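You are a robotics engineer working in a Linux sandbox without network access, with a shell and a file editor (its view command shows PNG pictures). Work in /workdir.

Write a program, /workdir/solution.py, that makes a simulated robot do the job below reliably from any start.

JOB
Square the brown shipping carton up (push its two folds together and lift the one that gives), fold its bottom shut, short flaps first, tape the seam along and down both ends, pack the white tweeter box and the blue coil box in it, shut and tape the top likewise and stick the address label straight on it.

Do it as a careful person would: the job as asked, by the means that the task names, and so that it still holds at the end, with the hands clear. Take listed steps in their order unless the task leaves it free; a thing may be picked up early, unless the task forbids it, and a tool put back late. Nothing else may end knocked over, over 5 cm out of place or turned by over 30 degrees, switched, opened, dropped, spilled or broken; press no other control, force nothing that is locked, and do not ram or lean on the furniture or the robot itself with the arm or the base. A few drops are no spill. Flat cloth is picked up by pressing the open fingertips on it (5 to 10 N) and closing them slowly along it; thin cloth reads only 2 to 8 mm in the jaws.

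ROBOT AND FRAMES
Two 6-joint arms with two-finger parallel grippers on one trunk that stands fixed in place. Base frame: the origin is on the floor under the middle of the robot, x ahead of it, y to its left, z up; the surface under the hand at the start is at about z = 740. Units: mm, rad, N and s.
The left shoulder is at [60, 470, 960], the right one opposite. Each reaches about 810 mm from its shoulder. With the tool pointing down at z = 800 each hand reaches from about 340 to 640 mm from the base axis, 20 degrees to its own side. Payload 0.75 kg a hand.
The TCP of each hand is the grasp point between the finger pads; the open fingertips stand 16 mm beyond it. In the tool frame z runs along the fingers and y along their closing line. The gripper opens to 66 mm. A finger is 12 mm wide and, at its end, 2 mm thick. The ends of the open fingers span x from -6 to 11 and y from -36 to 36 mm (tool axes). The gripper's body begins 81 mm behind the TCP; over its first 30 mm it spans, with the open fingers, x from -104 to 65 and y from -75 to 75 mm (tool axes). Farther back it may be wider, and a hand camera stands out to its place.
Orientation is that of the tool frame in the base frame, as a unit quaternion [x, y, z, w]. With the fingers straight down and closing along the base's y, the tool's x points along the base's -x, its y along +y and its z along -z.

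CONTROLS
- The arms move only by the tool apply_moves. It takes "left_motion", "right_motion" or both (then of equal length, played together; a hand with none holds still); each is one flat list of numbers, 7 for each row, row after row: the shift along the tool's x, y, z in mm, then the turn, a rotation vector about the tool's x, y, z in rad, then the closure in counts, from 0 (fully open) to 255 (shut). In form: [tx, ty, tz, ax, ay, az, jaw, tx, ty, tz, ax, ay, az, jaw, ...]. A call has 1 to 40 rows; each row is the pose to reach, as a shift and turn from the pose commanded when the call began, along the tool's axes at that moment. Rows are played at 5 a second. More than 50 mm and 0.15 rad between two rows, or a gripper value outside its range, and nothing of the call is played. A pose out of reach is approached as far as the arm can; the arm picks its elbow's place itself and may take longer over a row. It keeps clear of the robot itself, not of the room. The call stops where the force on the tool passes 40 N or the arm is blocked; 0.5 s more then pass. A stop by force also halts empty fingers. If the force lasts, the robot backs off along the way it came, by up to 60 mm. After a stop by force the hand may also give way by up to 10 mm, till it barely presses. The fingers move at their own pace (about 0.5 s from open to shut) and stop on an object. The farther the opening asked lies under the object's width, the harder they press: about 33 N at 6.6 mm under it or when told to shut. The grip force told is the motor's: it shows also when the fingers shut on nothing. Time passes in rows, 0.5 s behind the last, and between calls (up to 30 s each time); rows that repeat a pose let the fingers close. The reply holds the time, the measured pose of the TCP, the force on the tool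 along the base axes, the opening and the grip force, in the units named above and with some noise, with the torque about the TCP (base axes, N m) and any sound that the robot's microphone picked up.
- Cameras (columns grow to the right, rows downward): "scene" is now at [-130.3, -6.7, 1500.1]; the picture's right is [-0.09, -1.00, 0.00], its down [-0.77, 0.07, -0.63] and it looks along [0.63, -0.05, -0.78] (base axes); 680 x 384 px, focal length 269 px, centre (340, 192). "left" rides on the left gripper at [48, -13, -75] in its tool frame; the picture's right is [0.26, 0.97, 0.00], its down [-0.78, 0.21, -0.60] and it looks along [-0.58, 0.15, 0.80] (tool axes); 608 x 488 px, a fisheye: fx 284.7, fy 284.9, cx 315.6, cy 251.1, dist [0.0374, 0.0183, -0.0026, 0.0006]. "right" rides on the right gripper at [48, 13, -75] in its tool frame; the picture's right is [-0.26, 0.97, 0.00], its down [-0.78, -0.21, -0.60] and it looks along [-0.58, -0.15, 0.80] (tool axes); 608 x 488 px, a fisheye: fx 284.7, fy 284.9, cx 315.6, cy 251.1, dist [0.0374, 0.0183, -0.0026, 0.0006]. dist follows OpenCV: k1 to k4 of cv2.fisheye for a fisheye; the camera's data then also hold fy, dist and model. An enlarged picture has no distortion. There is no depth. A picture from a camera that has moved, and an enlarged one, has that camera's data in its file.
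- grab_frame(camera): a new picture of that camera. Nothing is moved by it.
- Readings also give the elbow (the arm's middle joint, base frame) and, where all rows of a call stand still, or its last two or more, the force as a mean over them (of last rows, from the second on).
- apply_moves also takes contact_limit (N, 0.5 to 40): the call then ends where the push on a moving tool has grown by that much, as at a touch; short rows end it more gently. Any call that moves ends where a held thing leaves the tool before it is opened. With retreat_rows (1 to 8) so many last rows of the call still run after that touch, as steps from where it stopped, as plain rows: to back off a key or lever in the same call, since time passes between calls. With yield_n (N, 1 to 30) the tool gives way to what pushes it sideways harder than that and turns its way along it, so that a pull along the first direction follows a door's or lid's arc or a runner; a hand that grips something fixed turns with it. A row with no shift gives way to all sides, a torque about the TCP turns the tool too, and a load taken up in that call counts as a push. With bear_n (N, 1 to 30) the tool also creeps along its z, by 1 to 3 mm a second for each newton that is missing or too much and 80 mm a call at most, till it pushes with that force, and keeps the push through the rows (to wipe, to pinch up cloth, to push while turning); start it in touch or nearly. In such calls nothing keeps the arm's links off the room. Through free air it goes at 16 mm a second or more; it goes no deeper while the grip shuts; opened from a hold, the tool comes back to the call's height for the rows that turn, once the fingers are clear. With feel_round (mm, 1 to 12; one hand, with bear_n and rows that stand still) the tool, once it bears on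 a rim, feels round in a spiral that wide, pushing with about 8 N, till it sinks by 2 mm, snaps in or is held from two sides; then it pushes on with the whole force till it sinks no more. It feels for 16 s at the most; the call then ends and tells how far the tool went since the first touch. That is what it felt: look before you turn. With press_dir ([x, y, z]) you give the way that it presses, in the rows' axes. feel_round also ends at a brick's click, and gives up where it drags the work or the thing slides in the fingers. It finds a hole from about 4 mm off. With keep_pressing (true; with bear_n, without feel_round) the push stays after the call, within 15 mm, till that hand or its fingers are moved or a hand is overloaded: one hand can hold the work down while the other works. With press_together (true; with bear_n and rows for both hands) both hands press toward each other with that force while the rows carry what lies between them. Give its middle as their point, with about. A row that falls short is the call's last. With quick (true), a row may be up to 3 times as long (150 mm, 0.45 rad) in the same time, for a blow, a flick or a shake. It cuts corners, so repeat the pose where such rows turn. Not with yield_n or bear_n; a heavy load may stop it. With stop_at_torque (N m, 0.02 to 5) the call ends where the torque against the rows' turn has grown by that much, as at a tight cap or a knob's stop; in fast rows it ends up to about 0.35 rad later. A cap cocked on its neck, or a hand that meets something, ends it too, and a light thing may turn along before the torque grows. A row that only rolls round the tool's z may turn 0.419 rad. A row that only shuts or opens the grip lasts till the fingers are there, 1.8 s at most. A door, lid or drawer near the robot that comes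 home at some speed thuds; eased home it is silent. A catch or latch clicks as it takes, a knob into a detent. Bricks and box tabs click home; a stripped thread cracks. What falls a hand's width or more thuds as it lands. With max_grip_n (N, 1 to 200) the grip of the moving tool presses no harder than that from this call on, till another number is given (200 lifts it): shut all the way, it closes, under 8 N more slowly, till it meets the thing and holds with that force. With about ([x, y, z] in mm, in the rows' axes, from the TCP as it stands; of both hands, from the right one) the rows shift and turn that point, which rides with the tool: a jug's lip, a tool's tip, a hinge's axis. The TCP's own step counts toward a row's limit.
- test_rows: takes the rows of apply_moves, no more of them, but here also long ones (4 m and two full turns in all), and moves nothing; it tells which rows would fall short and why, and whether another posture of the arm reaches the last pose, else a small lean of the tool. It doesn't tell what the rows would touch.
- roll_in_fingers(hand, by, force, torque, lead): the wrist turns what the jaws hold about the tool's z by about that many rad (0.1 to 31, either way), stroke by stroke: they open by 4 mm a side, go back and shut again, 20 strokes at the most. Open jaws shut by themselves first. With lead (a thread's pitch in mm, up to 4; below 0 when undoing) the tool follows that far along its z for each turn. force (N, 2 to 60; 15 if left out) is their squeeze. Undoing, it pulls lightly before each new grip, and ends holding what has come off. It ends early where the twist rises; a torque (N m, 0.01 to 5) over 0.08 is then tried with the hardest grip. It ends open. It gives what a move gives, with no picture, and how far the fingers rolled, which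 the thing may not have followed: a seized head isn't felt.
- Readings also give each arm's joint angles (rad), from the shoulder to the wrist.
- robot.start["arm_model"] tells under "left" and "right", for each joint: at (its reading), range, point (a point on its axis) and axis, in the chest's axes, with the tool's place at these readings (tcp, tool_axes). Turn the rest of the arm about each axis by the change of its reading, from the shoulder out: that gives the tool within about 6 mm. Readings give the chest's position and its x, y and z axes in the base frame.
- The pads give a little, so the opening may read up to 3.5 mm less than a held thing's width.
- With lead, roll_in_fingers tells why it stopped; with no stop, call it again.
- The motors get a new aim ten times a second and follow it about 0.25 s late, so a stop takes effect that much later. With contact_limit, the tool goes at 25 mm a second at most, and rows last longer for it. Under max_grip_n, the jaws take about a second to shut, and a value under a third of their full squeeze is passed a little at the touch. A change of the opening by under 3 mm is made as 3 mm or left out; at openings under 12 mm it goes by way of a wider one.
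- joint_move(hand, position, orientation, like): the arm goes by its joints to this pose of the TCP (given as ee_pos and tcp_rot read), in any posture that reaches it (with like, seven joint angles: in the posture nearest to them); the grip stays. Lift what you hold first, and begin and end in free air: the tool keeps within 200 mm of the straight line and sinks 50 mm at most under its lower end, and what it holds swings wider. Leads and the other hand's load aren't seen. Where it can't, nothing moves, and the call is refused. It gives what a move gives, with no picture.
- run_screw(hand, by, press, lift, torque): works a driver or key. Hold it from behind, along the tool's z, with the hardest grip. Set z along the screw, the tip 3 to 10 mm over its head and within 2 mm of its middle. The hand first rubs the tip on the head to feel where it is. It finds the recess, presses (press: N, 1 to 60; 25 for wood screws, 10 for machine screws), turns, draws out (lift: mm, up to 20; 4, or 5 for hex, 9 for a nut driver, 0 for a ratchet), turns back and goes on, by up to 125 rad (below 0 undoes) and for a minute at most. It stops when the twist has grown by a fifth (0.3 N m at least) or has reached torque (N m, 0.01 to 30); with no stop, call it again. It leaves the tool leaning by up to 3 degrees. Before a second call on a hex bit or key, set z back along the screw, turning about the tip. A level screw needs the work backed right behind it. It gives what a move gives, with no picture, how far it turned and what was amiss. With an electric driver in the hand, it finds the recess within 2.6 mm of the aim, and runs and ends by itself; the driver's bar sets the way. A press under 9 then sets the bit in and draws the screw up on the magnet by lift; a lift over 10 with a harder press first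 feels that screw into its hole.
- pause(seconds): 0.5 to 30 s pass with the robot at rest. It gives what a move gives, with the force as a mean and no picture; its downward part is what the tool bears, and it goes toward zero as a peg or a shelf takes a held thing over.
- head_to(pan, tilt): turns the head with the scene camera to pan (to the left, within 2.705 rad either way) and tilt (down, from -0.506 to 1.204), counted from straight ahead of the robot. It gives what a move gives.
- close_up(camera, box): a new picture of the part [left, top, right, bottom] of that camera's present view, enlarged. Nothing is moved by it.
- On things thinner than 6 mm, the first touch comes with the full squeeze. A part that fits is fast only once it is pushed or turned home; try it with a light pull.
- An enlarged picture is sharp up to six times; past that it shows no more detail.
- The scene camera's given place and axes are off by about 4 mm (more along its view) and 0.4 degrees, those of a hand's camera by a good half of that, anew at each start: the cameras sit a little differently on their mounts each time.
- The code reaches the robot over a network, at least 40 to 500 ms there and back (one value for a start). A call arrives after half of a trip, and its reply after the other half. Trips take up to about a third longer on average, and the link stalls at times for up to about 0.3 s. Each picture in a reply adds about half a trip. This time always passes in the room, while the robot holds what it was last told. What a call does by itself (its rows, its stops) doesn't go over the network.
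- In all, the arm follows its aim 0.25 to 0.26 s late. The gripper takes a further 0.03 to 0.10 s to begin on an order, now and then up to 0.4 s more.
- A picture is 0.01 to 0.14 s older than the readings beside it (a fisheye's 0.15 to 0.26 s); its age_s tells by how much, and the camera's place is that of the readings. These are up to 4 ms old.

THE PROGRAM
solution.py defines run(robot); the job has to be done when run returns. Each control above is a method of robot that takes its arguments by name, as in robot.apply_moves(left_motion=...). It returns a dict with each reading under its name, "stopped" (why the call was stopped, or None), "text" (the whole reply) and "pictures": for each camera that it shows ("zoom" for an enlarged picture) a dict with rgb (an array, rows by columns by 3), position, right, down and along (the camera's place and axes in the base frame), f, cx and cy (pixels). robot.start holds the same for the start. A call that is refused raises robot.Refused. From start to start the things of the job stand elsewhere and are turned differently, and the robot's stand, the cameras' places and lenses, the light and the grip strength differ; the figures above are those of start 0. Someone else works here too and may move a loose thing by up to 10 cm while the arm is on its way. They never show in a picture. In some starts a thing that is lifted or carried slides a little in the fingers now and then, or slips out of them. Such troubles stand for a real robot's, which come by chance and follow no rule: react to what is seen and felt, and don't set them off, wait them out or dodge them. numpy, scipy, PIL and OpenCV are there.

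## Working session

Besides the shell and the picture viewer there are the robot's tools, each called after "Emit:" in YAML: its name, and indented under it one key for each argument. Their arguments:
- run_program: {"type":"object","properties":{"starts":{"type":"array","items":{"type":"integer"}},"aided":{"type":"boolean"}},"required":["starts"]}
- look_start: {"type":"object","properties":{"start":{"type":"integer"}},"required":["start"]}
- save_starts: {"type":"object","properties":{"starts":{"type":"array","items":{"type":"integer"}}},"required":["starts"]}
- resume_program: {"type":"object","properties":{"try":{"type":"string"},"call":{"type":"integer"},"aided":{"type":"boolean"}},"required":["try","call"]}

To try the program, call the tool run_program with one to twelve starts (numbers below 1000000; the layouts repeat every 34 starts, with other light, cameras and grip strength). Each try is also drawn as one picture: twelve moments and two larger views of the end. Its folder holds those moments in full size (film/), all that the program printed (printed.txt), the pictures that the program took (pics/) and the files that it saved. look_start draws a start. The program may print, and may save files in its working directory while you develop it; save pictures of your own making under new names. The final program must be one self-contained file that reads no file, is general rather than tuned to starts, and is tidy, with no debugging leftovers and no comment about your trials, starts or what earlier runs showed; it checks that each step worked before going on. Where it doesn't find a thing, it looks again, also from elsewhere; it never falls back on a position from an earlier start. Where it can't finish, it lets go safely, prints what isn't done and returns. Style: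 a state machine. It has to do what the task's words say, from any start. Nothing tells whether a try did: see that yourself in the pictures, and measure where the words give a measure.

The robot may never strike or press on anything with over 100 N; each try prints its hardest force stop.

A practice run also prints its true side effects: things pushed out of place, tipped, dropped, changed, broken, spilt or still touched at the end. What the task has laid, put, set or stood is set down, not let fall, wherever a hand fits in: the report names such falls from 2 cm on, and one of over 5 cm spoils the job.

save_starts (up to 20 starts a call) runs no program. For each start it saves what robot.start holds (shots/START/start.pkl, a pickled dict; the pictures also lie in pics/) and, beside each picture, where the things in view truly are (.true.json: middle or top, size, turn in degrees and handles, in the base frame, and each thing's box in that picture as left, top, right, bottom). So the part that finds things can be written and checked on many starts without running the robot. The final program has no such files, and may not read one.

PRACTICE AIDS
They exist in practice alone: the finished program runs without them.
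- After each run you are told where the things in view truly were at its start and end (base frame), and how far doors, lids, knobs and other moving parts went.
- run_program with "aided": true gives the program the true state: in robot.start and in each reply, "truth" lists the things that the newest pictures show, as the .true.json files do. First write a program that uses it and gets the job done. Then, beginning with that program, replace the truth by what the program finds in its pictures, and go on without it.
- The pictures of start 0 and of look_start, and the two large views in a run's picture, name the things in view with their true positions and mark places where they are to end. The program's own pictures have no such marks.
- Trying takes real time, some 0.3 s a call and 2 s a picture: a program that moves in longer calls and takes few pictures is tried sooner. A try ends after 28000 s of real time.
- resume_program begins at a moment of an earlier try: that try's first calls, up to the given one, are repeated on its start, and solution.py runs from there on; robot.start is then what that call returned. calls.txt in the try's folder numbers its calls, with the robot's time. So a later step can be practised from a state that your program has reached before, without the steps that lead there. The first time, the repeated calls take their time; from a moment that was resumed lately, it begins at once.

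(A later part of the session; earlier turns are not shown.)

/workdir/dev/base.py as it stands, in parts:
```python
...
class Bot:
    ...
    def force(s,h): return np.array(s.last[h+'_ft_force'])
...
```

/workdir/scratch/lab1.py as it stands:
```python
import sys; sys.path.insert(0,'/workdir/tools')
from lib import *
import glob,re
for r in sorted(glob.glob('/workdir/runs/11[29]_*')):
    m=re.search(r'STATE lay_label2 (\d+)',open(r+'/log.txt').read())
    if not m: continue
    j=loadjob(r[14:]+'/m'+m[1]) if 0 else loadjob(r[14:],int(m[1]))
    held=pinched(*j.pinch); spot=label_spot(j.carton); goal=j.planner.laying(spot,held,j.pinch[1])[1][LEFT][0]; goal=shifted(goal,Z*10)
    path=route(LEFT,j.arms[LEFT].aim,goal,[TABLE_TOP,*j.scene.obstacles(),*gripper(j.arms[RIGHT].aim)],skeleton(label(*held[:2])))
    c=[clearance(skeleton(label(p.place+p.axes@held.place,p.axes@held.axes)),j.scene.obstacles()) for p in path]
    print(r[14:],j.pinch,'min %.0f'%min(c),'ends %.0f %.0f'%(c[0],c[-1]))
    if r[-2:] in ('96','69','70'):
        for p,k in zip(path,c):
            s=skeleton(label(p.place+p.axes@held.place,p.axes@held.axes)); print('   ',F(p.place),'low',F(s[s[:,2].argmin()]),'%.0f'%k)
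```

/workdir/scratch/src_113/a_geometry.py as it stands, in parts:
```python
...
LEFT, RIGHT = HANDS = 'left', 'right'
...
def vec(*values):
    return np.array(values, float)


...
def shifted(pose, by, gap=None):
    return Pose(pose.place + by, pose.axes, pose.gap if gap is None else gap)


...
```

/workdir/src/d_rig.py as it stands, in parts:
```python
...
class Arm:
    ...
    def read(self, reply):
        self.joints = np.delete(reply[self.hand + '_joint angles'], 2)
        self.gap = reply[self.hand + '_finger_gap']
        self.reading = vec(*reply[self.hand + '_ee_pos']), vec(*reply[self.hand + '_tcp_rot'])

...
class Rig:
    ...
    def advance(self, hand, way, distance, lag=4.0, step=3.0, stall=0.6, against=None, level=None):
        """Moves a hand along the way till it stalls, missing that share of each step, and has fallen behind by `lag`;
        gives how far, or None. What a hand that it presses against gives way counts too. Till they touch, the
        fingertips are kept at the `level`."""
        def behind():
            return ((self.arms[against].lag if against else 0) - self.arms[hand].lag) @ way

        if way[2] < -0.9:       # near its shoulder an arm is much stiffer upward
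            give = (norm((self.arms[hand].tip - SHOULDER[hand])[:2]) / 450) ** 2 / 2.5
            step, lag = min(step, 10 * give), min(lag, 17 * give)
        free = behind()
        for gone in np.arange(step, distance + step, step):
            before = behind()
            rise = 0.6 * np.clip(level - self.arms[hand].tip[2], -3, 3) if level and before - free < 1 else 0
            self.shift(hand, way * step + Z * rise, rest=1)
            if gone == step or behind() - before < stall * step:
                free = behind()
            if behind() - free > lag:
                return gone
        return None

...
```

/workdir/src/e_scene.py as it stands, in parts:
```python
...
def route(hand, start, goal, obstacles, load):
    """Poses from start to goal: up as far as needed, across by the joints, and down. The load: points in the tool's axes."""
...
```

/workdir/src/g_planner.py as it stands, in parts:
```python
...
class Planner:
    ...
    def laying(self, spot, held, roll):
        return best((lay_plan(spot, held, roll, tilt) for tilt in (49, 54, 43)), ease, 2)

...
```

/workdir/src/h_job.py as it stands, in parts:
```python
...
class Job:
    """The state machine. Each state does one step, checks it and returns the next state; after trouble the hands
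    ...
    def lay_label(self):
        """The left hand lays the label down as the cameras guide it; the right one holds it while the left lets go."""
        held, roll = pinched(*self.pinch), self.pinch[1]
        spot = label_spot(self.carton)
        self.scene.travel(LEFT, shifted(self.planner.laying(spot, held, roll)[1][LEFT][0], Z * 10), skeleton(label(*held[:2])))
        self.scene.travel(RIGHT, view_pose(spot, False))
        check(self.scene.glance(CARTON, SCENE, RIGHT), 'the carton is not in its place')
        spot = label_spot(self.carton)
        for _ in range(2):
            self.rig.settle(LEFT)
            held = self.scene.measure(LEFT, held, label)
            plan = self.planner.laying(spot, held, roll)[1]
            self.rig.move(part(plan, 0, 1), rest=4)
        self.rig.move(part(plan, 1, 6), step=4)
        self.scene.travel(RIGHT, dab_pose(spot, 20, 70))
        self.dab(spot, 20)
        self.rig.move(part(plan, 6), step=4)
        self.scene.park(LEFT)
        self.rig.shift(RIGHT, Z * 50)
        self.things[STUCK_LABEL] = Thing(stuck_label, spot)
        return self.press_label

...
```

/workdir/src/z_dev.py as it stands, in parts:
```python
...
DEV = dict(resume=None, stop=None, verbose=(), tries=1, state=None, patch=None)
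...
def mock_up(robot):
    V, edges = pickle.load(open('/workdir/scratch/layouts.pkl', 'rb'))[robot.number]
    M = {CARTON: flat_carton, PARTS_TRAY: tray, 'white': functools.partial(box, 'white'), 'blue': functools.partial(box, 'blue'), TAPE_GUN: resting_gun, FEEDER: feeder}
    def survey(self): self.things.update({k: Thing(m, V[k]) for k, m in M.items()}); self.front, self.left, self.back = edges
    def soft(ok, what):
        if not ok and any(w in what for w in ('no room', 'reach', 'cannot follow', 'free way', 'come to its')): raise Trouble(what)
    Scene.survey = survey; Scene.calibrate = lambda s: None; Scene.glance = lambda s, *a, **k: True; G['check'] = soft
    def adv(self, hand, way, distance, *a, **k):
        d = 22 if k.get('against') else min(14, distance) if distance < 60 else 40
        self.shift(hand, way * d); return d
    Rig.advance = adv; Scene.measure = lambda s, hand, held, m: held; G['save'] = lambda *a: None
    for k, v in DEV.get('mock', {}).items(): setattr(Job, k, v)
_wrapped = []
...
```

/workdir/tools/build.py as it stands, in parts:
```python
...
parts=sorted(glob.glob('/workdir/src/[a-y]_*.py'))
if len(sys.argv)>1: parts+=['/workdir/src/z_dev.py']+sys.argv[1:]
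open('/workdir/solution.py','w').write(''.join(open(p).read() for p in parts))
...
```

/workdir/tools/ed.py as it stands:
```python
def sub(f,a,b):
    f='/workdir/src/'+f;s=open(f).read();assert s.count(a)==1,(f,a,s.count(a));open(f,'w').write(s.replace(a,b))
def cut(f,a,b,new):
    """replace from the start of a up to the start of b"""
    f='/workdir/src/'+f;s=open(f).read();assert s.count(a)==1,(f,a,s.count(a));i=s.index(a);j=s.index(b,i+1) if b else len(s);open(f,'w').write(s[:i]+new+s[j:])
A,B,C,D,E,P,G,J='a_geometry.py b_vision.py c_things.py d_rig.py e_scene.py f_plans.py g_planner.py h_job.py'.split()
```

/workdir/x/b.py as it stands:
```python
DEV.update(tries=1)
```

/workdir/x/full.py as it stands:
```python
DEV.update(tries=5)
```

```bash
cd /workdir/tools; python3 - <<'E'
from ed import *
sub(J, '''shifted(self.planner.laying(spot, held, roll)[1][LEFT][0], Z * 10), skeleton''', '''self.planner.laying(spot, held, roll)[1][LEFT][0], skeleton''')
E
cd ..; sed -i 's/; goal=shifted(goal,Z\*10)//' scratch/lab1.py; python3 scratch/lab1.py 2>&1 | grep -v "^   " | awk '{printf "%s ", $5}'; echo; for r in 92 81 79; do grep -B7 -A4 '^  !' runs/119_start$r/log.txt | cut -c1-150; echo; done
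```

```text
32 32 29 25 32 32 25 32 25 32 32 32 32 32 32 32 32 29 25 32 
  see 105 carton 479,-279,-106 0.69/135 bw=178 lw=2 C 505,-211,742 y-107 t0 I 462,-199,818
  see 106 carton 479,-281,-106 0.79/155 bw=178 lw=2 C 505,-211,742 y-107 t0 I 462,-199,818
  m 107 l 431,-104,831 lag 1,1,1 g0 F-13,20,3
  m 108 r 345,-402,833 lag 0,1,3 g0 F11,-2,-10
  see 111 carton 478,-282,-107 0.82/252 bw=178 lw=2 C 505,-211,742 y-107 t0 I 462,-199,818
  m 112 l 430,-107,763 lag 0,-0,1 g0 F-13,21,6 r 341,-402,763 lag -2,2,1 g0 F-5,1,7
  adv 121 27.0 l 432,-112,748 lag 3,-5,13 F-13,22,13
  ! 135 stopped in row 2 (right hand): the force on the tool passed its limit at 41 N (the readings are from after the
  m 136 l 435,-117,759 lag 0,-2,5 g12 F-15,24,7 r 348,-399,752 lag 2,2,2 g10 F-9,2,19
  m 137 l 420,-96,795 lag -2,-2,-12 g12 F14,-22,-6 r 343,-425,797 lag 1,-1,-5 g12 F-0,1,-12
STATE lay_out 137 t=344
  see 138 carton 479,-285,-106 0.77/127 bw=178 lw=2 C 505,-215,742 y-106 t0 I 463,-202,819
--
  see 280 carton 375,-152,-92,1,1,-5,-3 0.70/219 bb=-10 bw=95 lw=85 rw=85 C 295,-152,862 y-89 t88 I 370,-150,909
  m 281 l 399,2,954 lag 0,0,-1 g66 F3,-3,7 r 385,-312,961 lag 1,-1,-2 g66 F0,-0,6
  m 282 r 383,-309,961 lag -2,2,-2 g66 F-9,-4,-3
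  m 283 l 399,2,952 lag 0,0,-3 g66 F12,-14,-0 r 384,-310,962 lag -1,1,-1 g66 F-11,-3,-4
  m 284 l 398,1,955 lag -1,-1,-0 g66 F7,-8,-3 r 384,-310,964 lag -1,1,0 g66 F1,2,-10
  m 285 l 398,-59,874 lag 2,-2,8 g66 F14,-21,1 r 390,-250,876 lag 3,3,1 g66 F1,2,9
  m 286 l 398,-55,871 lag 3,0,-0 g31 F10,-12,-0 r 390,-253,875 lag 4,-1,-0 g31 F6,2,0
  ! 287 stopped in row 3 (right hand): the held thing left the tool; the commanded pose is now the measured one
  m 287 l 396,-49,869 lag 0,0,0 g21 F4,-6,3 r 388,-256,876 lag 0,0,0 g19 F1,2,1
  m 288 l 397,-57,866 lag 0,-1,-3 g66 F-12,18,1 r 390,-252,880 lag 2,1,3 g66 F-4,-3,-5
  m 289 l 395,-60,1007 lag -1,-1,-2 g66 F-9,12,-9 r 384,-246,1019 lag -3,4,1 g66 F2,3,-8
STATE fold_long 289 t=760
--
  m 659 r 384,-355,954 lag 1,-0,0 g66 F3,-0,-7
  see 662 carton 367,-187,-92,2,1,0,-14 0.89/238 bb=90 bt=-10 bw=90 lb=90 lw=90 rb=90 rw=90 C 298,-186,792 y88 t90 I 375,-189,748
  m 663 l 393,-32,881 lag 2,1,0 g66 F3,-2,6 r 379,-347,891 lag 1,-1,2 g66 F1,-0,8
  m 664 l 391,-32,880 lag -1,1,-1 g66 F-6,6,1 r 379,-345,891 lag 1,1,1 g66 F0,0,7
  m 665 l 391,-32,880 lag -0,0,-1 g66 F2,-1,4 r 377,-345,889 lag -0,0,-1 g66 F1,-1,5
  m 666 l 392,-95,800 lag 2,-3,7 g66 F12,-20,-2 r 380,-284,804 lag 0,4,4 g66 F2,3,8
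  m 667 l 391,-89,795 lag 4,1,-2 g31 F15,-20,-2 r 380,-287,803 lag 1,-1,2 g31 F1,-3,0
  ! 668 stopped in row 4 (right hand): the held thing left the tool; the commanded pose is now the measured one
  m 668 l 391,-82,794 lag 0,0,0 g22 F6,-8,-0 r 376,-289,803 lag 0,0,0 g20 F-5,-3,-2
  m 669 l 393,-92,797 lag 4,-1,2 g66 F-12,19,4 r 381,-286,806 lag 1,1,2 g66 F-8,-4,5
  m 670 l 389,-94,933 lag -0,-1,-2 g66 F0,-2,-7 r 378,-282,944 lag -2,3,-0 g66 F2,1,-10
STATE fold_long2 670 t=1721

  see 204 carton 366,-164,-101,-0,0,0,-11 0.81/296 bb=-10 bw=92 lw=88 rw=88 C 288,-151,866 y-99 t90 I 364,-164,911
  m 205 l 411,-18,954 lag -1,-1,2 g66 F3,-0,6 r 354,-323,967 lag 1,0,3 g66 F1,-1,6
  m 206 l 411,-18,952 lag -1,-1,0 g66 F2,-2,5 r 352,-320,963 lag -1,3,-1 g66 F-2,-2,2
  m 207 r 353,-321,963 lag -1,2,-1 g66 F3,2,4
  m 208 r 353,-324,962 lag -1,-1,-2 g66 F2,0,0
  m 209 l 402,-78,869 lag 0,-3,7 g66 F6,-8,2 r 365,-263,878 lag 1,2,4 g66 F2,2,9
  m 210 l 403,-68,864 lag 4,5,-5 g31 F8,-8,-1 r 365,-266,876 lag 1,-1,2 g29 F-4,-5,-0
  ! 211 stopped in row 4 (right hand): the held thing left the tool; the commanded pose is now the measured one
  m 211 l 404,-62,866 lag 0,0,0 g24 F3,-4,3 r 365,-267,884 lag 0,0,0 g20 F2,1,1
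  m 212 l 400,-75,857 lag -1,-1,-9 g66 F-12,16,3 r 366,-262,876 lag 2,3,-1 g66 F-8,-5,3
  m 213 l 398,-79,990 lag -3,-3,-16 g66 F-1,-0,-8 r 366,-258,1015 lag 1,5,-2 g66 F1,2,-10
STATE fold_long 213 t=499
--
  m 563 l 329,119,764 lag -3,-0,-1 g17 F2,-4,3
  m 564 l 331,118,764 lag -1,-1,-1 g17 F-5,5,2
  m 565 l 332,118,752 lag -1,-1,0 g17 F-6,7,5
  adv 572 14 l 332,117,743 lag -0,-2,5 F-10,13,14
  m 573 l 333,117,743 lag 1,-2,-1 g17 F0,-0,-2
  m 574 l 334,118,745 lag 2,-2,1 g6 F5,-5,0
  m 575 l 335,116,745 lag 3,-3,6 g6 F-4,7,14
  ! 576 stopped in row 13 (left hand): the force on the tool passed its limit at 40 N (the readings are from after the
  m 576 l 333,191,748 lag 0,0,0 g5 F-5,5,2
  m 577 l 335,189,749 lag 2,-2,1 g17 F-7,6,3
  m 578 l 333,202,801 lag -0,-2,-5 g17 F6,-5,-8
STATE find_carton2 578 t=1270
--
  m 613 r 362,-350,958 lag 2,1,4 g66 F5,0,-4
  see 616 carton 348,-185,-91,0,1,0,-12 0.98/327 bt=-10 bw=89 lb=90 lw=91 rb=90 rw=91 C 272,-182,792 y89 t90 I 349,-184,748
  m 617 l 373,-32,882 lag 3,-2,1 g66 F2,-1,5 r 362,-343,893 lag 2,0,4 g66 F1,-0,8
  m 618 l 371,-30,879 lag 0,-0,-2 g66 F9,-14,-2 r 360,-343,888 lag -0,0,-1 g66 F-2,-2,1
  m 619 l 370,-29,876 lag -0,1,-5 g66 F12,-15,-2
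  m 620 l 371,-30,881 lag 1,-0,0 g66 F-1,1,-8 r 359,-342,888 lag -1,1,-1 g66 F7,3,-4
  m 621 l 372,-91,800 lag 3,-3,8 g66 F3,-8,3 r 364,-279,807 lag 2,5,7 g66 F4,3,8
  ! 622 stopped in row 4 (left hand): the held thing left the tool; the commanded pose is now the measured one
  m 622 l 373,-85,796 lag 0,0,0 g29 F2,-3,1 r 364,-284,805 lag 0,0,0 g30 F-2,-2,-1
  ! 623 stopped in row 3 (right hand): the held thing left the tool; the commanded pose is now the measured one
  m 623 l 373,-76,793 lag 0,0,0 g22 F2,-3,3 r 361,-285,803 lag 0,0,0 g18 F-3,-2,-1
  m 624 l 370,-88,799 lag 1,0,4 g66 F-8,15,4 r 361,-284,804 lag -0,1,1 g66 F-3,-2,-4
  m 625 l 367,-90,936 lag -2,1,1 g66 F7,-12,-2 r 362,-281,945 lag 0,1,2 g66 F1,1,-9
STATE fold_long2 625 t=1354

  m 214 r 366,-354,1031 lag -1,-2,3 g66 F11,3,6
  see 217 carton 353,-183,-93,3,-1,0,-9 0.70/251 bb=-9 bw=92 ft=2 lw=88 rw=88 C 270,-180,866 y-91 t90 I 347,-181,911
  m 218 l 377,-32,954 lag 0,-1,3 g66 F4,-2,6 r 366,-344,965 lag 2,-2,2 g66 F3,-1,7
  m 219 l 376,-32,952 lag -1,-1,1 g66 F0,-2,5 r 365,-342,963 lag 1,-0,-0 g66 F-0,-0,3
  m 220 l 376,-32,951 lag -1,-1,-0 g66 F1,-2,5
  m 221 l 376,-31,950 lag -1,-0,-2 g66 F2,-3,4
  m 222 l 376,-91,871 lag 1,-2,9 g66 F13,-20,-0 r 364,-277,876 lag -2,6,2 g66 F1,2,9
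  ! 223 stopped in row 5 (right hand): the held thing left the tool; the commanded pose is now the measured one
  m 223 l 377,-84,867 lag 0,0,0 g31 F5,-8,2 r 365,-282,874 lag 0,0,0 g30 F-3,-2,-1
  ! 224 stopped in row 4 (right hand): the held thing left the tool; the commanded pose is now the measured one
  m 224 l 377,-81,867 lag 0,0,0 g29 F5,-7,4 r 368,-285,877 lag 0,0,0 g18 F-4,-3,-1
  m 225 l 375,-91,855 lag 0,-2,-11 g66 F-11,16,2 r 370,-283,878 lag 4,1,1 g66 F-10,-6,-2
  m 226 l 374,-94,990 lag -1,-2,-15 g66 F-2,2,-9 r 367,-275,1014 lag 1,6,-3 g66 F-1,1,-10
STATE fold_long 226 t=519
--
  m 592 r 358,-355,954 lag 0,-1,0 g66 F1,-1,-7
  see 595 carton 346,-186,-92,1,-1,0,-13 0.94/254 bb=90 bt=-10 bw=90 fb=90 lb=90 lw=90 rb=90 rw=90 C 269,-184,792 y88 t90 I 346,-187,748
  m 596 l 370,-33,884 lag -0,-2,2 g66 F3,-3,6 r 357,-345,892 lag 0,0,3 g66 F2,0,7
  m 597 l 370,-32,882 lag -0,-1,0 g66 F2,-4,6 r 356,-346,888 lag -1,-1,-1 g66 F-2,-2,2
  m 598 r 356,-346,888 lag -1,-1,-1 g66 F-10,-4,-3
  m 599 r 357,-345,889 lag 0,-0,-0 g66 F-12,-4,-2
  m 600 l 367,-95,801 lag -1,-5,9 g66 F7,-14,3 r 362,-280,806 lag 3,6,6 g66 F4,6,8
  ! 601 stopped in row 4 (left hand): the held thing left the tool; the commanded pose is now the measured one
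  m 601 l 369,-87,795 lag 0,0,0 g29 F2,-4,1 r 361,-286,803 lag 0,0,0 g29 F-3,-3,-3
  m 602 l 371,-83,795 lag 5,1,-5 g22 F14,-20,-2 r 358,-289,803 lag 0,1,1 g20 F11,4,0
  m 603 l 368,-90,796 lag -0,-1,1 g66 F-10,18,4 r 358,-286,804 lag -1,0,0 g66 F-4,-3,-3
  m 604 l 365,-92,919 lag -3,1,-16 g66 F-1,3,-8 r 356,-282,941 lag -3,2,-3 g66 F-1,-0,-10
--
  see 838 label  558,-24,5 0.96/50 
  m 839 l 492,-33,832 lag 0,-3,5 g30 F3,-5,5
  m 840 l 490,-32,827 lag -1,-2,-0 g30 F-1,-1,4
  m 841 l 490,-31,826 lag -1,-1,-1 g30 F2,-4,-5
  m 842 l 493,-29,827 lag 1,0,0 g30 F9,-16,-4
  m 843 l 516,-28,816 lag 0,-1,1 g30 F-17,26,3
  m 844 l 515,-30,821 lag 0,-2,6 g6 F-13,14,9
  ! 845 stopped in row 4 (left hand): the force on the tool passed its limit at 40 N (the readings are from after the 
  m 845 l 519,-27,835 lag 0,0,0 g0 F-14,21,1
  m 846 l 519,-28,836 lag 0,-0,1 g12 F-10,17,-1
  m 847 l 494,-25,880 lag 1,-0,-5 g12 F16,-26,-5
STATE take_label2 847 t=1784
```

```bash
cd /workdir; for r in 69 79 93; do sed -n '/STATE lay_label/,/STATE tidy/p' runs/119_start$r/log.txt | grep -v "^  m.* l 2[34]" | sed 's/ [a-z][a-z]=[-0-9]*//g' | cut -c1-130 | awk '/see|STATE|label/ || n++<0'; done
```

```text
STATE lay_label2 835 t=1796
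  see 839 carton 350,-191,-95 0.83/171 C 425,-194,792 y-95 t90
  label 842 0.82/51 in 1,-5,57 at 336,-201,916 lean 41 side 3 az -0.5 T [333.0, -201.0, 912.0] 179.0 52
  label 848 0.81/51 in 4,-2,57 at 329,-203,918 lean 41 side -1 az -4.7 T [326.0, -202.0, 914.0] 175.0 51
STATE press_label2 860 t=1858
  see 862 label 324,-187,-95 1.00/46 
  see 887 carton 350,-188,-95 0.93/95 C 425,-191,792 y-95 t90
  see 888 label 324,-187,-95 1.00/46 
STATE tidy_up2 888 t=0
STATE lay_label2 862 t=1820
  see 866 carton 358,-175,-81 0.92/203 C 433,-164,792 y-82 t90
  label 871 0.86/51 in -6,8,60 at 338,-191,911 lean 41 side 1 az 5.4 T [333.0, -191.0, 908.0] -174.0 52
  label 876 0.81/46 in -7,5,59 at 339,-192,914 lean 41 side -1 az 7.8 T [335.0, -192.0, 911.0] -171.0 51
STATE press_label2 887 t=1877
  see 889 label 333,-181,-81 1.00/46 
  see 912 carton 359,-174,-82 0.95/126 C 433,-163,792 y-82 t90
  see 913 label 333,-180,-81 1.00/46 
STATE tidy_up2 913 t=0
STATE lay_label2 860 t=1999
  see 864 carton 343,-198,-70 0.96/190 C 419,-173,792 y-70 t90
  label 867 0.80/43 in 11,-6,59 at 331,-218,913 lean 40 side 0 az 17.5 T [334.0, -218.0, 910.0] -161.0 52
  label 872 0.79/42 in 9,-7,58 at 325,-218,913 lean 40 side 1 az 18.1 T [327.0, -218.0, 912.0] -160.0 52
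STATE press_label2 885 t=2061
  see 887 label 321,-205,-70 1.00/46 
  see 916 carton 343,-196,-70 1.00/146 C 419,-170,792 y-70 t90
  see 917 label 321,-205,-70 1.00/46 
STATE tidy_up2 917 t=0
```

```bash
cd /workdir; for r in runs/11[29]_* runs/108_*; do grep -B3 "STATE lay_label2" $r/log.txt | head -3 | awk -v r=${r:5} '{printf "%s | ", $4" "$6" "$7" "$8} END {if (NR) print r}'; done; sed -n '/STATE take_label2 847/,/STATE lay_label/p' runs/119_start79/log.txt | cut -c1-100; grep -A12 "STATE pack2 476" runs/119_start79/log.txt | cut -c1-120;  grep -B12 "STATE pack2 476" runs/119_start79/log.txt | cut -c1-120; cat runs/119_start79/printed.txt
```

```text
472,14,814 -2,-1,-0 g30 F-10,18,5 | 476,8,824 2,-7,9 g3 F-0,-6,9 | 443,19,952 -1,-0,-3 g0 F2,1,-9 | 112_start34
506,25,818 0,-2,3 g30 F-16,24,4 | 506,20,825 0,-7,10 g3 F-7,5,9 | 475,22,956 -1,-1,1 g0 F11,-20,-3 | 112_start40
477,56,814 -0,-0,-1 g30 F-8,11,5 | 480,51,823 2,-5,8 g2 F-7,6,11 | 448,65,951 -1,1,-4 g0 F2,-0,-8 | 112_start43
463,-7,815 -1,1,-0 g30 F-10,16,5 | 467,-9,826 3,-2,10 g2 F-8,9,12 | 435,-7,953 1,-0,-2 g0 F2,-4,-7 | 112_start54
465,9,817 -1,-4,2 g30 F-7,13,4 | 464,7,823 -1,-6,8 g4 F-12,11,10 | 436,6,953 -0,1,-2 g0 F0,-0,-8 | 112_start55
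477,5,815 -1,-1,0 g30 F-13,21,3 | 482,2,828 4,-4,13 g2 F-2,3,11 | 448,2,954 -0,-2,-1 g0 F1,-0,-7 | 112_start60
463,0,814 -2,-2,-1 g30 F-9,18,4 | 466,-2,824 -0,-4,9 g3 F-8,8,11 | 436,-3,953 0,-0,-2 g0 F1,-0,-7 | 112_start63
472,7,814 -1,-1,-1 g30 F-10,16,5 | 477,2,827 4,-6,11 g1 F-0,-6,10 | 444,13,957 1,0,2 g0 F2,-0,-8 | 112_start64
461,-15,815 -2,-3,0 g30 F-9,18,5 | 460,-16,816 -3,-4,1 g5 F-9,10,7 | 434,-10,954 1,2,-1 g0 F2,1,-7 | 112_start67
444,66,817 -0,-2,2 g30 F-8,13,6 | 448,63,824 3,-5,8 g2 F-5,5,9 | 415,70,953 1,1,-2 g0 F2,1,-8 | 119_start69
565,-17,819 -0,-1,4 g30 F-16,22,3 | 571,-18,830 5,-1,14 g0 F4,-6,8 | 538,-7,952 1,3,-3 g0 F4,-5,-6 | 119_start70
468,34,815 -2,-1,0 g30 F-12,19,4 | 473,29,825 2,-6,9 g3 F-6,5,9 | 440,35,953 -0,0,-2 g0 F1,-3,-6 | 119_start76
512,-25,818 -1,-0,3 g30 F-16,23,3 | 511,-26,818 -1,-1,3 g8 F-15,18,8 | 480,-23,953 -2,2,-2 g0 F-1,3,-9 | 119_start79
423,38,816 -1,-1,1 g30 F-5,9,4 | 425,36,820 0,-3,5 g3 F-7,7,10 | 394,36,955 -1,0,-0 g0 F2,1,-8 | 119_start80
446,-9,817 -2,-2,2 g30 F-8,15,5 | 448,-9,822 -0,-2,7 g4 F-9,11,9 | 418,-10,953 -0,0,-2 g0 F1,0,-7 | 119_start81
418,3,816 -2,-1,1 g30 F-8,17,4 | 416,-1,818 -4,-5,3 g4 F-9,10,7 | 390,4,954 0,1,-1 g0 F0,3,-8 | 119_start86
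520,-5,814 -1,-1,-1 g30 F-17,24,3 | 526,-6,830 5,-1,14 g2 F-8,10,11 | 492,-13,957 1,-1,2 g0 F-2,6,-8 | 119_start92
452,-28,818 -1,-2,3 g30 F-9,17,4 | 457,-28,828 4,-2,12 g2 F-7,10,11 | 422,-25,952 -1,1,-3 g0 F2,0,-8 | 119_start93
457,63,815 -0,-0,0 g30 F-9,16,5 | 458,62,821 0,-2,6 g3 F-12,12,10 | 428,54,954 -1,-1,-1 g0 F1,1,-8 | 119_start96
486,-12,816 -2,1,1 g29 F-12,18,4 | 487,-14,821 -1,-0,6 g6 F-10,12,9 | 458,-7,952 0,3,-3 g0 F1,1,-8 | 119_start99
515,-29,816 -1,-1,1 g30 F-14,22,5 | 517,-30,822 1,-3,7 g5 F-15,17,9 | 483,-32,954 -3,-2,-1 g0 F5,-4,-6 | 108_start11
464,2,814 -0,0,-1 g30 F-9,16,5 | 464,-3,819 -0,-5,4 g6 F-6,7,8 | 434,7,954 -0,-0,-1 g0 F2,-5,-7 | 108_start14
451,35,816 1,-1,1 g30 F-10,15,5 | 455,29,828 5,-6,13 g1 F-3,5,11 | 422,46,951 0,-0,-4 g0 F1,1,-10 | 108_start16
455,25,817 -1,0,2 g30 F-9,16,5 | 455,21,822 -2,-4,7 g4 F-9,7,10 | 426,25,956 0,-0,1 g0 F4,-7,-7 | 108_start17
419,1,817 -1,-2,2 g30 F-9,15,5 | 425,-1,830 5,-4,15 g0 F-8,12,12 | 390,4,953 -0,2,-2 g0 F-0,2,-9 | 108_start18
509,-30,819 -1,-3,4 g30 F-14,20,3 | 518,-31,835 7,-3,20 g0 F-5,7,10 | 482,-26,958 1,1,3 g0 F2,-1,-8 | 108_start19
475,80,817 1,-2,2 g30 F-9,11,6 | 474,74,820 -0,-8,4 g4 F-10,7,8 | 446,92,956 -0,0,1 g0 F1,2,-9 | 108_start7
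STATE take_label2 847 t=1784
  m 848 l 240,231,1021 lag 0,1,-3 g12 F6,-12,3
  m 849 r 297,-742,1043 lag -2,-2,-1 g0 F3,-4,2
  see 850 label  557,-24,0 1.00/46 
  see 851 carton 359,-175,-82 0.96/127 lt=90 lw=90 C 433,-164,792 y-82 t90
  see 852 label  557,-24,0 0.98/45 
  m 853 l 493,-27,901 lag -1,-2,-4 g30 F-12,20,1
  see 855 label  556,-25,0 0.94/51 
  m 856 l 492,-29,830 lag 4,-3,3 g30 F3,-5,4
  m 857 l 489,-25,820 lag 0,0,-7 g30 F14,-23,-6
  m 858 l 488,-24,823 lag -1,1,-4 g30 F15,-24,-7
  m 859 l 488,-24,825 lag -1,1,-2 g30 F0,-0,-8
  m 860 l 512,-25,818 lag -1,-0,3 g30 F-16,23,3
  m 861 l 511,-26,818 lag -1,-1,3 g8 F-15,18,8
  m 862 l 480,-23,953 lag -2,2,-2 g0 F-1,3,-9
STATE lay_label2 862 t=1820
STATE pack2 476 t=0
  see 477 carton 342,-289,-89,-0,-0,-0,-11 0.99/155 lw=90 C 263,-290,792 y91 t90 I 340,-289,748
  see 478 tray 380,65,-169 0.95/59 
  see 479 white 426,74,-351 0.93/39 
  see 480 blue 338,58,-167 1.00/50 
  see 481 tray 380,65,-169 0.95/59 
  m 482 l 367,126,831 lag -0,-4,1 g17 F-9,8,3
  see 484 tray 380,65,-169 0.93/74 
  m 485 l 365,128,764 lag -2,-2,-1 g17 F3,-1,4
  m 486 l 365,127,764 lag -3,-3,-1 g17 F5,-5,-6
  m 487 l 366,128,764 lag -2,-2,-1 g17 F8,-8,-5
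  m 488 l 366,130,764 lag -2,0,-1 g17 F4,-6,-7
  m 489 l 366,129,751 lag -2,-1,-1 g17 F-0,-1,5
  m 452 r 255,-157,895 lag 4,-1,2 g66 F1,1,6
  m 453 r 252,-155,892 lag 1,1,-1 g66 F0,6,3
  m 454 r 252,-158,892 lag 1,-2,-1 g66 F1,7,-6
  m 455 r 251,-158,892 lag -0,-1,-1 g66 F-0,5,-4
  m 456 r 305,-154,895 lag -1,2,2 g66 F-6,-11,3
  m 457 r 303,-154,919 lag 1,2,3 g4 F2,-2,-6
  m 458 r 423,-286,924 lag 2,3,4 g2 F1,-0,5
  adv 472 45.75614310032678 r 426,-285,888 lag 5,3,14 F10,5,20
  m 473 r 426,-285,888 lag 5,3,13 g30 F3,3,1
  m 474 r 422,-286,953 lag 1,3,3 g30 F-1,-1,-9
  m 475 r 304,-740,1044 lag 4,-0,0 g30 F7,-5,-2
  see 476 carton 342,-289,-89,-0,-0,-0,-11 0.99/155 bb=90 bt=-10 bw=90 fb=90 lb=90 lw=90 rb=90 rw=90 C 263,-290,792 y91 
STATE pack2 476 t=0
survey 0 | make_room 61 | lay_out 91 | push_open 139 | raise_fold 167 | overbend 169 | stand_up 182 | fold_short 210 | fold_long 226 | hold_flaps 248 | take_gun 273 | tape 286 | check_tape 308 | hold_flaps 311 | take_gun 383 | tape 396 | check_tape 418 | lay_over 421 | stand_up2 446 | pack2 476 | pack: the white is out of reach
pack2 506 | pack2 550 | fold_short2 567 | fold_long2 604 | hold_flaps2 623 | take_gun2 647 | tape2 660 | check_tape2 682 | hold_flaps2 685 | take_gun2 770 | tape2 780 | check_tape2 802 | take_label2 805 | take_label: stopped in row 4 (left hand): the force on the tool passed its limit at 40 N (the readings are from after the stop); the commanded pose is now the measured one
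take_label2 847 | lay_label2 862 | press_label2 887 | tidy_up2 913 | The job is done.
calls 935
```

```bash
cd /workdir/tools; python3 - <<'E'
from ed import *
sub(D, '''        self.gap = reply[self.hand + '_finger_gap']
''', '''        self.gap, self.force = reply[self.hand + '_finger_gap'], vec(*reply[self.hand + '_ft_force'])
''')
sub(D, '''            if behind() - free > lag:
''', '''            if behind() - free > lag or self.arms[hand].force[2] > 28:
''')
E
cd ..
python3 tools/build.py x/b.py; cat tools/mockall.sh; grep -n "norm(right.tip - left.tip) > span" src/h_job.py; python3 - <<'E'
s=open('/workdir/src/z_dev.py').read()
s=s.replace("    for k, v in DEV.get('mock', {}).items()","    Job.push_gave = lambda *a: True\n    for k, v in DEV.get('mock', {}).items()") if 0 else s
E
timeout 500 tools/mockall.sh 5 18 28 2>&1 | cut -c1-400 | tail
```

```text
#!/bin/bash
# mockall.sh START... : only the failures
cd /workdir; for i in ${@:-$(seq 0 33)}; do echo $i; done | xargs -P 2 -I{} sh -c 'python3 tools/mock.py {} 2>&1 | tail -4 | tr "\n" " " | sed "s/.*| \([^|]*| [^|]*\)$/\1/; s/Not done.*mock/mock/" | cut -c1-200; echo' | grep . | sed 's/.*job is done.*mock \([0-9]*\) calls \([0-9]*\).*/ok\1(\2)/' | tr '\n' ' ' | sed 's/ \([a-z_2]* [0-9]* |\)/\n\1/g'; echo
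225:        if norm(right.tip - left.tip) > span - 3:
push_open 26 | push_open: the fold does not give calls 43 mock 5 calls 43 rows 446 pics 1 
push_open 26 | push_open: the fold does not give calls 40 mock 28 calls 40 rows 381 pics 1 
push_open 31 | push_open: the fold does not give calls 47 mock 18 calls 47 rows 452 pics 1  
```

```bash
cd /workdir; sed -i "s/d = 22 if k.get('against') else/d = 22 if k.get('against') or k.get('level') else/" src/z_dev.py; python3 tools/build.py x/b.py; timeout 560 tools/mockall.sh 5 18 28 2 13 21 2>&1 | cut -c1-400 | tail; python3 tools/build.py x/full.py
```

```text
ok5(381) ok18(376) ok28(369) ok2(375) ok13(383) ok21(383) 
```

Emit:
run_program:
  starts: [106,107,109,112,116,117,118,119,120,121,124,130]
  aided: true

```text
start 106: the program ran to its end; ended at 1276 s after 754 calls; force stops 0; side effects: none; picture: runs/123_start106/film.png
truly, at the start (base frame, mm): brown shipping carton middle [342.0, -371.0, 742.0], turned -65.0 degrees; white tweeter box middle [304.0, -81.0, 769.0], turned 77.0 degrees; brown shipping carton inside top [301.0, -390.0, 818.0], turned -65.0 degrees; blue coil box middle [322.0, 7.0, 765.0], turned 81.0 degrees; address label middle [461.0, -99.0, 815.0], turned -80.0 degrees; orange parts tray middle [313.0, -37.0, 746.0], turned 79.0 degrees; brown shipping carton back wall middle [405.0, -507.0, 751.0], turned to 178.0 degrees (shut 90.0, open 0.0); brown shipping carton back top flap middle [486.0, -469.0, 751.0], turned to 0.0 degrees (shut 90.0, open 0.0); brown shipping carton front top flap middle [422.0, -334.0, 742.0], turned to 0.0 degrees (shut 90.0, open 0.0); brown shipping carton left wall middle [327.0, -340.0, 748.0], turned to 2.0 degrees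 (shut 90.0, open 0.0); label feeder middle [487.0, -94.0, 777.0], turned -80.0 degrees; brown shipping carton back bottom flap middle [325.0, -545.0, 751.0], turned to 0.0 degrees (shut 90.0, open 0.0); brown shipping carton left top flap middle [403.0, -304.0, 748.0], turned to 0.0 degrees (shut 90.0, open 0.0); brown shipping carton front bottom flap middle [261.0, -409.0, 742.0], turned to 0.0 degrees (shut 90.0, open 0.0); brown shipping carton left bottom flap middle [250.0, -376.0, 748.0], turned to 0.0 degrees (shut 90.0, open 0.0); carton leaflet middle [704.0, -414.0, 873.0], turned -90.0 degrees
truly, at the end (base frame, mm): brown shipping carton middle [340.0, -308.0, 742.0], turned -76.0 degrees; white tweeter box middle [303.0, -40.0, 769.0], turned 76.0 degrees; brown shipping carton inside top [297.0, -319.0, 818.0], turned -76.0 degrees; blue coil box middle [321.0, 49.0, 765.0], turned 80.0 degrees; address label middle [461.0, -99.0, 815.0], turned -80.0 degrees; brown shipping carton back wall middle [376.0, -454.0, 751.0], turned to 178.0 degrees (shut 90.0, open 0.0); brown shipping carton back bottom flap middle [290.0, -475.0, 751.0], turned to 0.0 degrees (shut 90.0, open 0.0); brown shipping carton left wall middle [331.0, -274.0, 748.0], turned to 2.0 degrees (shut 90.0, open 0.0); brown shipping carton front bottom flap middle [254.0, -330.0, 742.0], turned to 0.0 degrees (shut 90.0, open 0.0); brown shipping carton back top flap middle [462.0, -432.0, 751.0], turned to 0.0 degrees (shut 90.0, open 0.0); brown shipping carton front top flap middle [426.0, -287.0, 742.0], turned to 0.0 degrees (shut 90.0, open 0.0); brown shipping carton left bottom flap middle [249.0, -295.0, 748.0], turned to 0.0 degrees (shut 90.0, open 0.0); brown shipping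 carton left top flap middle [414.0, -254.0, 748.0], turned to 0.0 degrees (shut 90.0, open 0.0); label feeder middle [487.0, -94.0, 777.0], turned -80.0 degrees; red tape gun middle [345.0, -723.0, 769.0], turned 5.0 degrees; carton leaflet middle [704.0, -414.0, 873.0], turned -90.0 degrees
truly, parts that move: brown shipping carton back wall turns from 90 (shut) to 0 (open) degrees: 178 at the start, 178 to 178 on the way, 178 at the end; brown shipping carton back top flap turns from 90 (shut) to 0 (open) degrees: 0 at the start, 0 to 0 on the way, 0 at the end; brown shipping carton front top flap turns from 90 (shut) to 0 (open) degrees: 0 at the start, 0 to 0 on the way, 0 at the end; brown shipping carton left wall turns from 90 (shut) to 0 (open) degrees: 2 at the start, 2 to 2 on the way, 2 at the end; brown shipping carton back bottom flap turns from 90 (shut) to 0 (open) degrees: 0 at the start, 0 to 0 on the way, 0 at the end; brown shipping carton left top flap turns from 90 (shut) to 0 (open) degrees: 0 at the start, 0 to 0 on the way, 0 at the end; brown shipping carton front bottom flap turns from 90 (shut) to 0 (open) degrees: 0 at the start, 0 to 0 on the way, 0 at the end; brown shipping carton left bottom flap turns from 90 (shut) to 0 (open) degrees: 0 at the start, 0 to 0 on the way, 0 at the end
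survey 0 | make_room 61 | lay_out 87 | lay_out: the flat carton does not come to its spot
lay_out 232 | lay_out: the flat carton does not come to its spot
lay_out 377 | lay_out: the flat carton does not come to its spot
lay_out 517 | lay_out: the carton is out of reach
lay_out 624 | lay_out: the flat carton does not come to its spot
calls 754

start 107: the program ran to its end; ended at 743 s after 339 calls; force stops 0; side effects: none; picture: runs/123_start107/film.png
truly, at the start (base frame, mm): brown shipping carton middle [470.0, -226.0, 742.0], turned -53.0 degrees; white tweeter box middle [432.0, 103.0, 769.0], turned -88.0 degrees; brown shipping carton inside top [434.0, -253.0, 818.0], turned -53.0 degrees; blue coil box middle [438.0, 13.0, 765.0], turned -84.0 degrees; address label middle [584.0, 92.0, 815.0], turned -118.0 degrees; orange parts tray middle [435.0, 58.0, 746.0], turned -86.0 degrees; brown shipping carton left bottom flap middle [381.0, -249.0, 748.0], turned to 0.0 degrees (shut 90.0, open 0.0); brown shipping carton left wall middle [449.0, -198.0, 748.0], turned to 2.0 degrees (shut 90.0, open 0.0); brown shipping carton front bottom flap middle [399.0, -280.0, 742.0], turned to 0.0 degrees (shut 90.0, open 0.0); label feeder middle [607.0, 79.0, 777.0], turned -118.0 degrees; brown shipping carton left top flap middle [517.0, -147.0, 748.0], turned to 0.0 degrees (shut 90.0, open 0.0); brown shipping carton front top flap middle [541.0, -173.0, 742.0], turned to 0.0 degrees (shut 90.0, open 0.0); brown shipping carton back bottom flap middle [489.0, -400.0, 751.0], turned to 0.0 degrees (shut 90.0, open 0.0); brown shipping carton back wall middle [560.0, -347.0, 751.0], turned to 178.0 degrees (shut 90.0, open 0.0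); brown shipping carton back top flap middle [631.0, -293.0, 751.0], turned to 0.0 degrees (shut 90.0, open 0.0)
truly, at the end (base frame, mm): brown shipping carton middle [296.0, -213.0, 862.0], turned -80.0 degrees; white tweeter box middle [430.0, 151.0, 769.0], turned -88.0 degrees; brown shipping carton inside top [370.0, -201.0, 909.0], turned -80.0 degrees; blue coil box middle [435.0, 62.0, 765.0], turned -85.0 degrees; address label middle [584.0, 92.0, 815.0], turned -118.0 degrees; lid middle [-30.0, -730.0, 973.0], turned 90.0 degrees; orange parts tray middle [432.0, 107.0, 746.0], turned -87.0 degrees; brown shipping carton left bottom flap middle [350.0, -123.0, 949.0], turned to 1.4 degrees (shut 90.0, open 0.0); spray can middle [-30.0, -730.0, 889.0], turned 90.0 degrees; brown shipping carton left wall middle [353.0, -123.0, 864.0], turned to 65.2 degrees (shut 90.0, open 0.0); red tape gun middle [583.0, -654.0, 769.0], turned -2.0 degrees; brown shipping carton right bottom flap middle [386.0, -339.0, 950.0], turned to 6.2 degrees (shut 90.0, open 0.0); glue bottle middle [-30.0, -930.0, 887.0], turned -180.0 degrees; brown shipping carton right wall middle [388.0, -343.0, 865.0], turned to 65.2 degrees (shut 90.0, open 0.0)
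truly, parts that move: brown shipping carton left bottom flap turns from 90 (shut) to 0 (open) degrees: 0 at the start, 0 to 7.7 on the way, 1.4 at the end; brown shipping carton left wall turns from 90 (shut) to 0 (open) degrees: 2 at the start, 2 to 135 on the way, 65.2 at the end; brown shipping carton front bottom flap turns from 90 (shut) to 0 (open) degrees: 0 at the start, -1.5 to 0.4 on the way, -1.5 at the end; brown shipping carton left top flap turns from 90 (shut) to 0 (open) degrees: 0 at the start, 0 to 4 on the way, 1.1 at the end; brown shipping carton front top flap turns from 90 (shut) to 0 (open) degrees: 0 at the start, -2.1 to 3.2 on the way, -1.5 at the end; brown shipping carton back bottom flap turns from 90 (shut) to 0 (open) degrees: 0 at the start, -35.4 to 0.1 on the way, -12.2 at the end; brown shipping carton back wall turns from 90 (shut) to 0 (open) degrees: 178 at the start, 45 to 178 on the way, 114.8 at the end; brown shipping carton back top flap turns from 90 (shut) to 0 (open) degrees: 0 at the start, 0 to 0.5 on the way, 0.2 at the end
survey 0 | make_room 62 | lay_out 92 | push_open 107 | raise_fold 142 | raise_fold: the carton has not risen
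find_carton 146 | take_fold 153 | lay_out 153 | push_open 154 | push_open: the fold does not give
find_carton 188 | take_fold 195 | lay_out 195 | push_open 196 | raise_fold 232 | overbend 234 | stand_up 246 | fold_short 272 | fold_short: the carton does not stay in its place
find_carton 296 | fold_short 303 | fold_short: the fingertips do not meet the carton
find_carton 332 | find_carton: the carton cannot be found
calls 339

start 109: the program ran to its end; ended at 1975 s after 869 calls; force stops 0; side effects: none; picture: runs/123_start109/film.png
truly, at the start (base frame, mm): brown shipping carton middle [397.0, -307.0, 742.0], turned -58.0 degrees; white tweeter box middle [357.0, -45.0, 769.0], turned 101.0 degrees; brown shipping carton inside top [359.0, -330.0, 818.0], turned -58.0 degrees; blue coil box middle [337.0, 43.0, 765.0], turned 105.0 degrees; address label middle [509.0, 70.0, 815.0], turned -110.0 degrees; brown shipping carton left bottom flap middle [306.0, -321.0, 748.0], turned to 0.0 degrees (shut 90.0, open 0.0); brown shipping carton left wall middle [378.0, -277.0, 748.0], turned to 2.0 degrees (shut 90.0, open 0.0); brown shipping carton front bottom flap middle [321.0, -353.0, 742.0], turned to 0.0 degrees (shut 90.0, open 0.0); orange parts tray middle [347.0, -1.0, 746.0], turned 103.0 degrees; brown shipping carton left top flap middle [451.0, -232.0, 748.0], turned to 0.0 degrees (shut 90.0, open 0.0); brown shipping carton front top flap middle [472.0, -260.0, 742.0], turned to 0.0 degrees (shut 90.0, open 0.0); label feeder middle [534.0, 61.0, 777.0], turned -110.0 degrees; brown shipping carton back bottom flap middle [399.0, -481.0, 751.0], turned to 0.0 degrees (shut 90.0, open 0.0); brown shipping carton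 back wall middle [475.0, -435.0, 751.0], turned to 178.0 degrees (shut 90.0, open 0.0); brown shipping carton back top flap middle [551.0, -388.0, 751.0], turned to 0.0 degrees (shut 90.0, open 0.0)
truly, at the end (base frame, mm): brown shipping carton middle [423.0, -221.0, 792.0], turned -90.0 degrees; address label middle [323.0, -218.0, 845.0], turned 180.0 degrees; red tape gun middle [461.0, -681.0, 769.0], turned 16.0 degrees; orange parts tray middle [352.0, 0.0, 746.0], turned 103.0 degrees; brown shipping carton left wall middle [346.0, -110.0, 792.0], turned to 89.2 degrees (shut 90.0, open 0.0); label feeder middle [534.0, 61.0, 777.0], turned -109.0 degrees; lid middle [-130.0, -730.0, 973.0], turned 90.0 degrees; brown shipping carton left top flap middle [347.0, -148.0, 839.0], turned to 89.9 degrees (shut 90.0, open 0.0)
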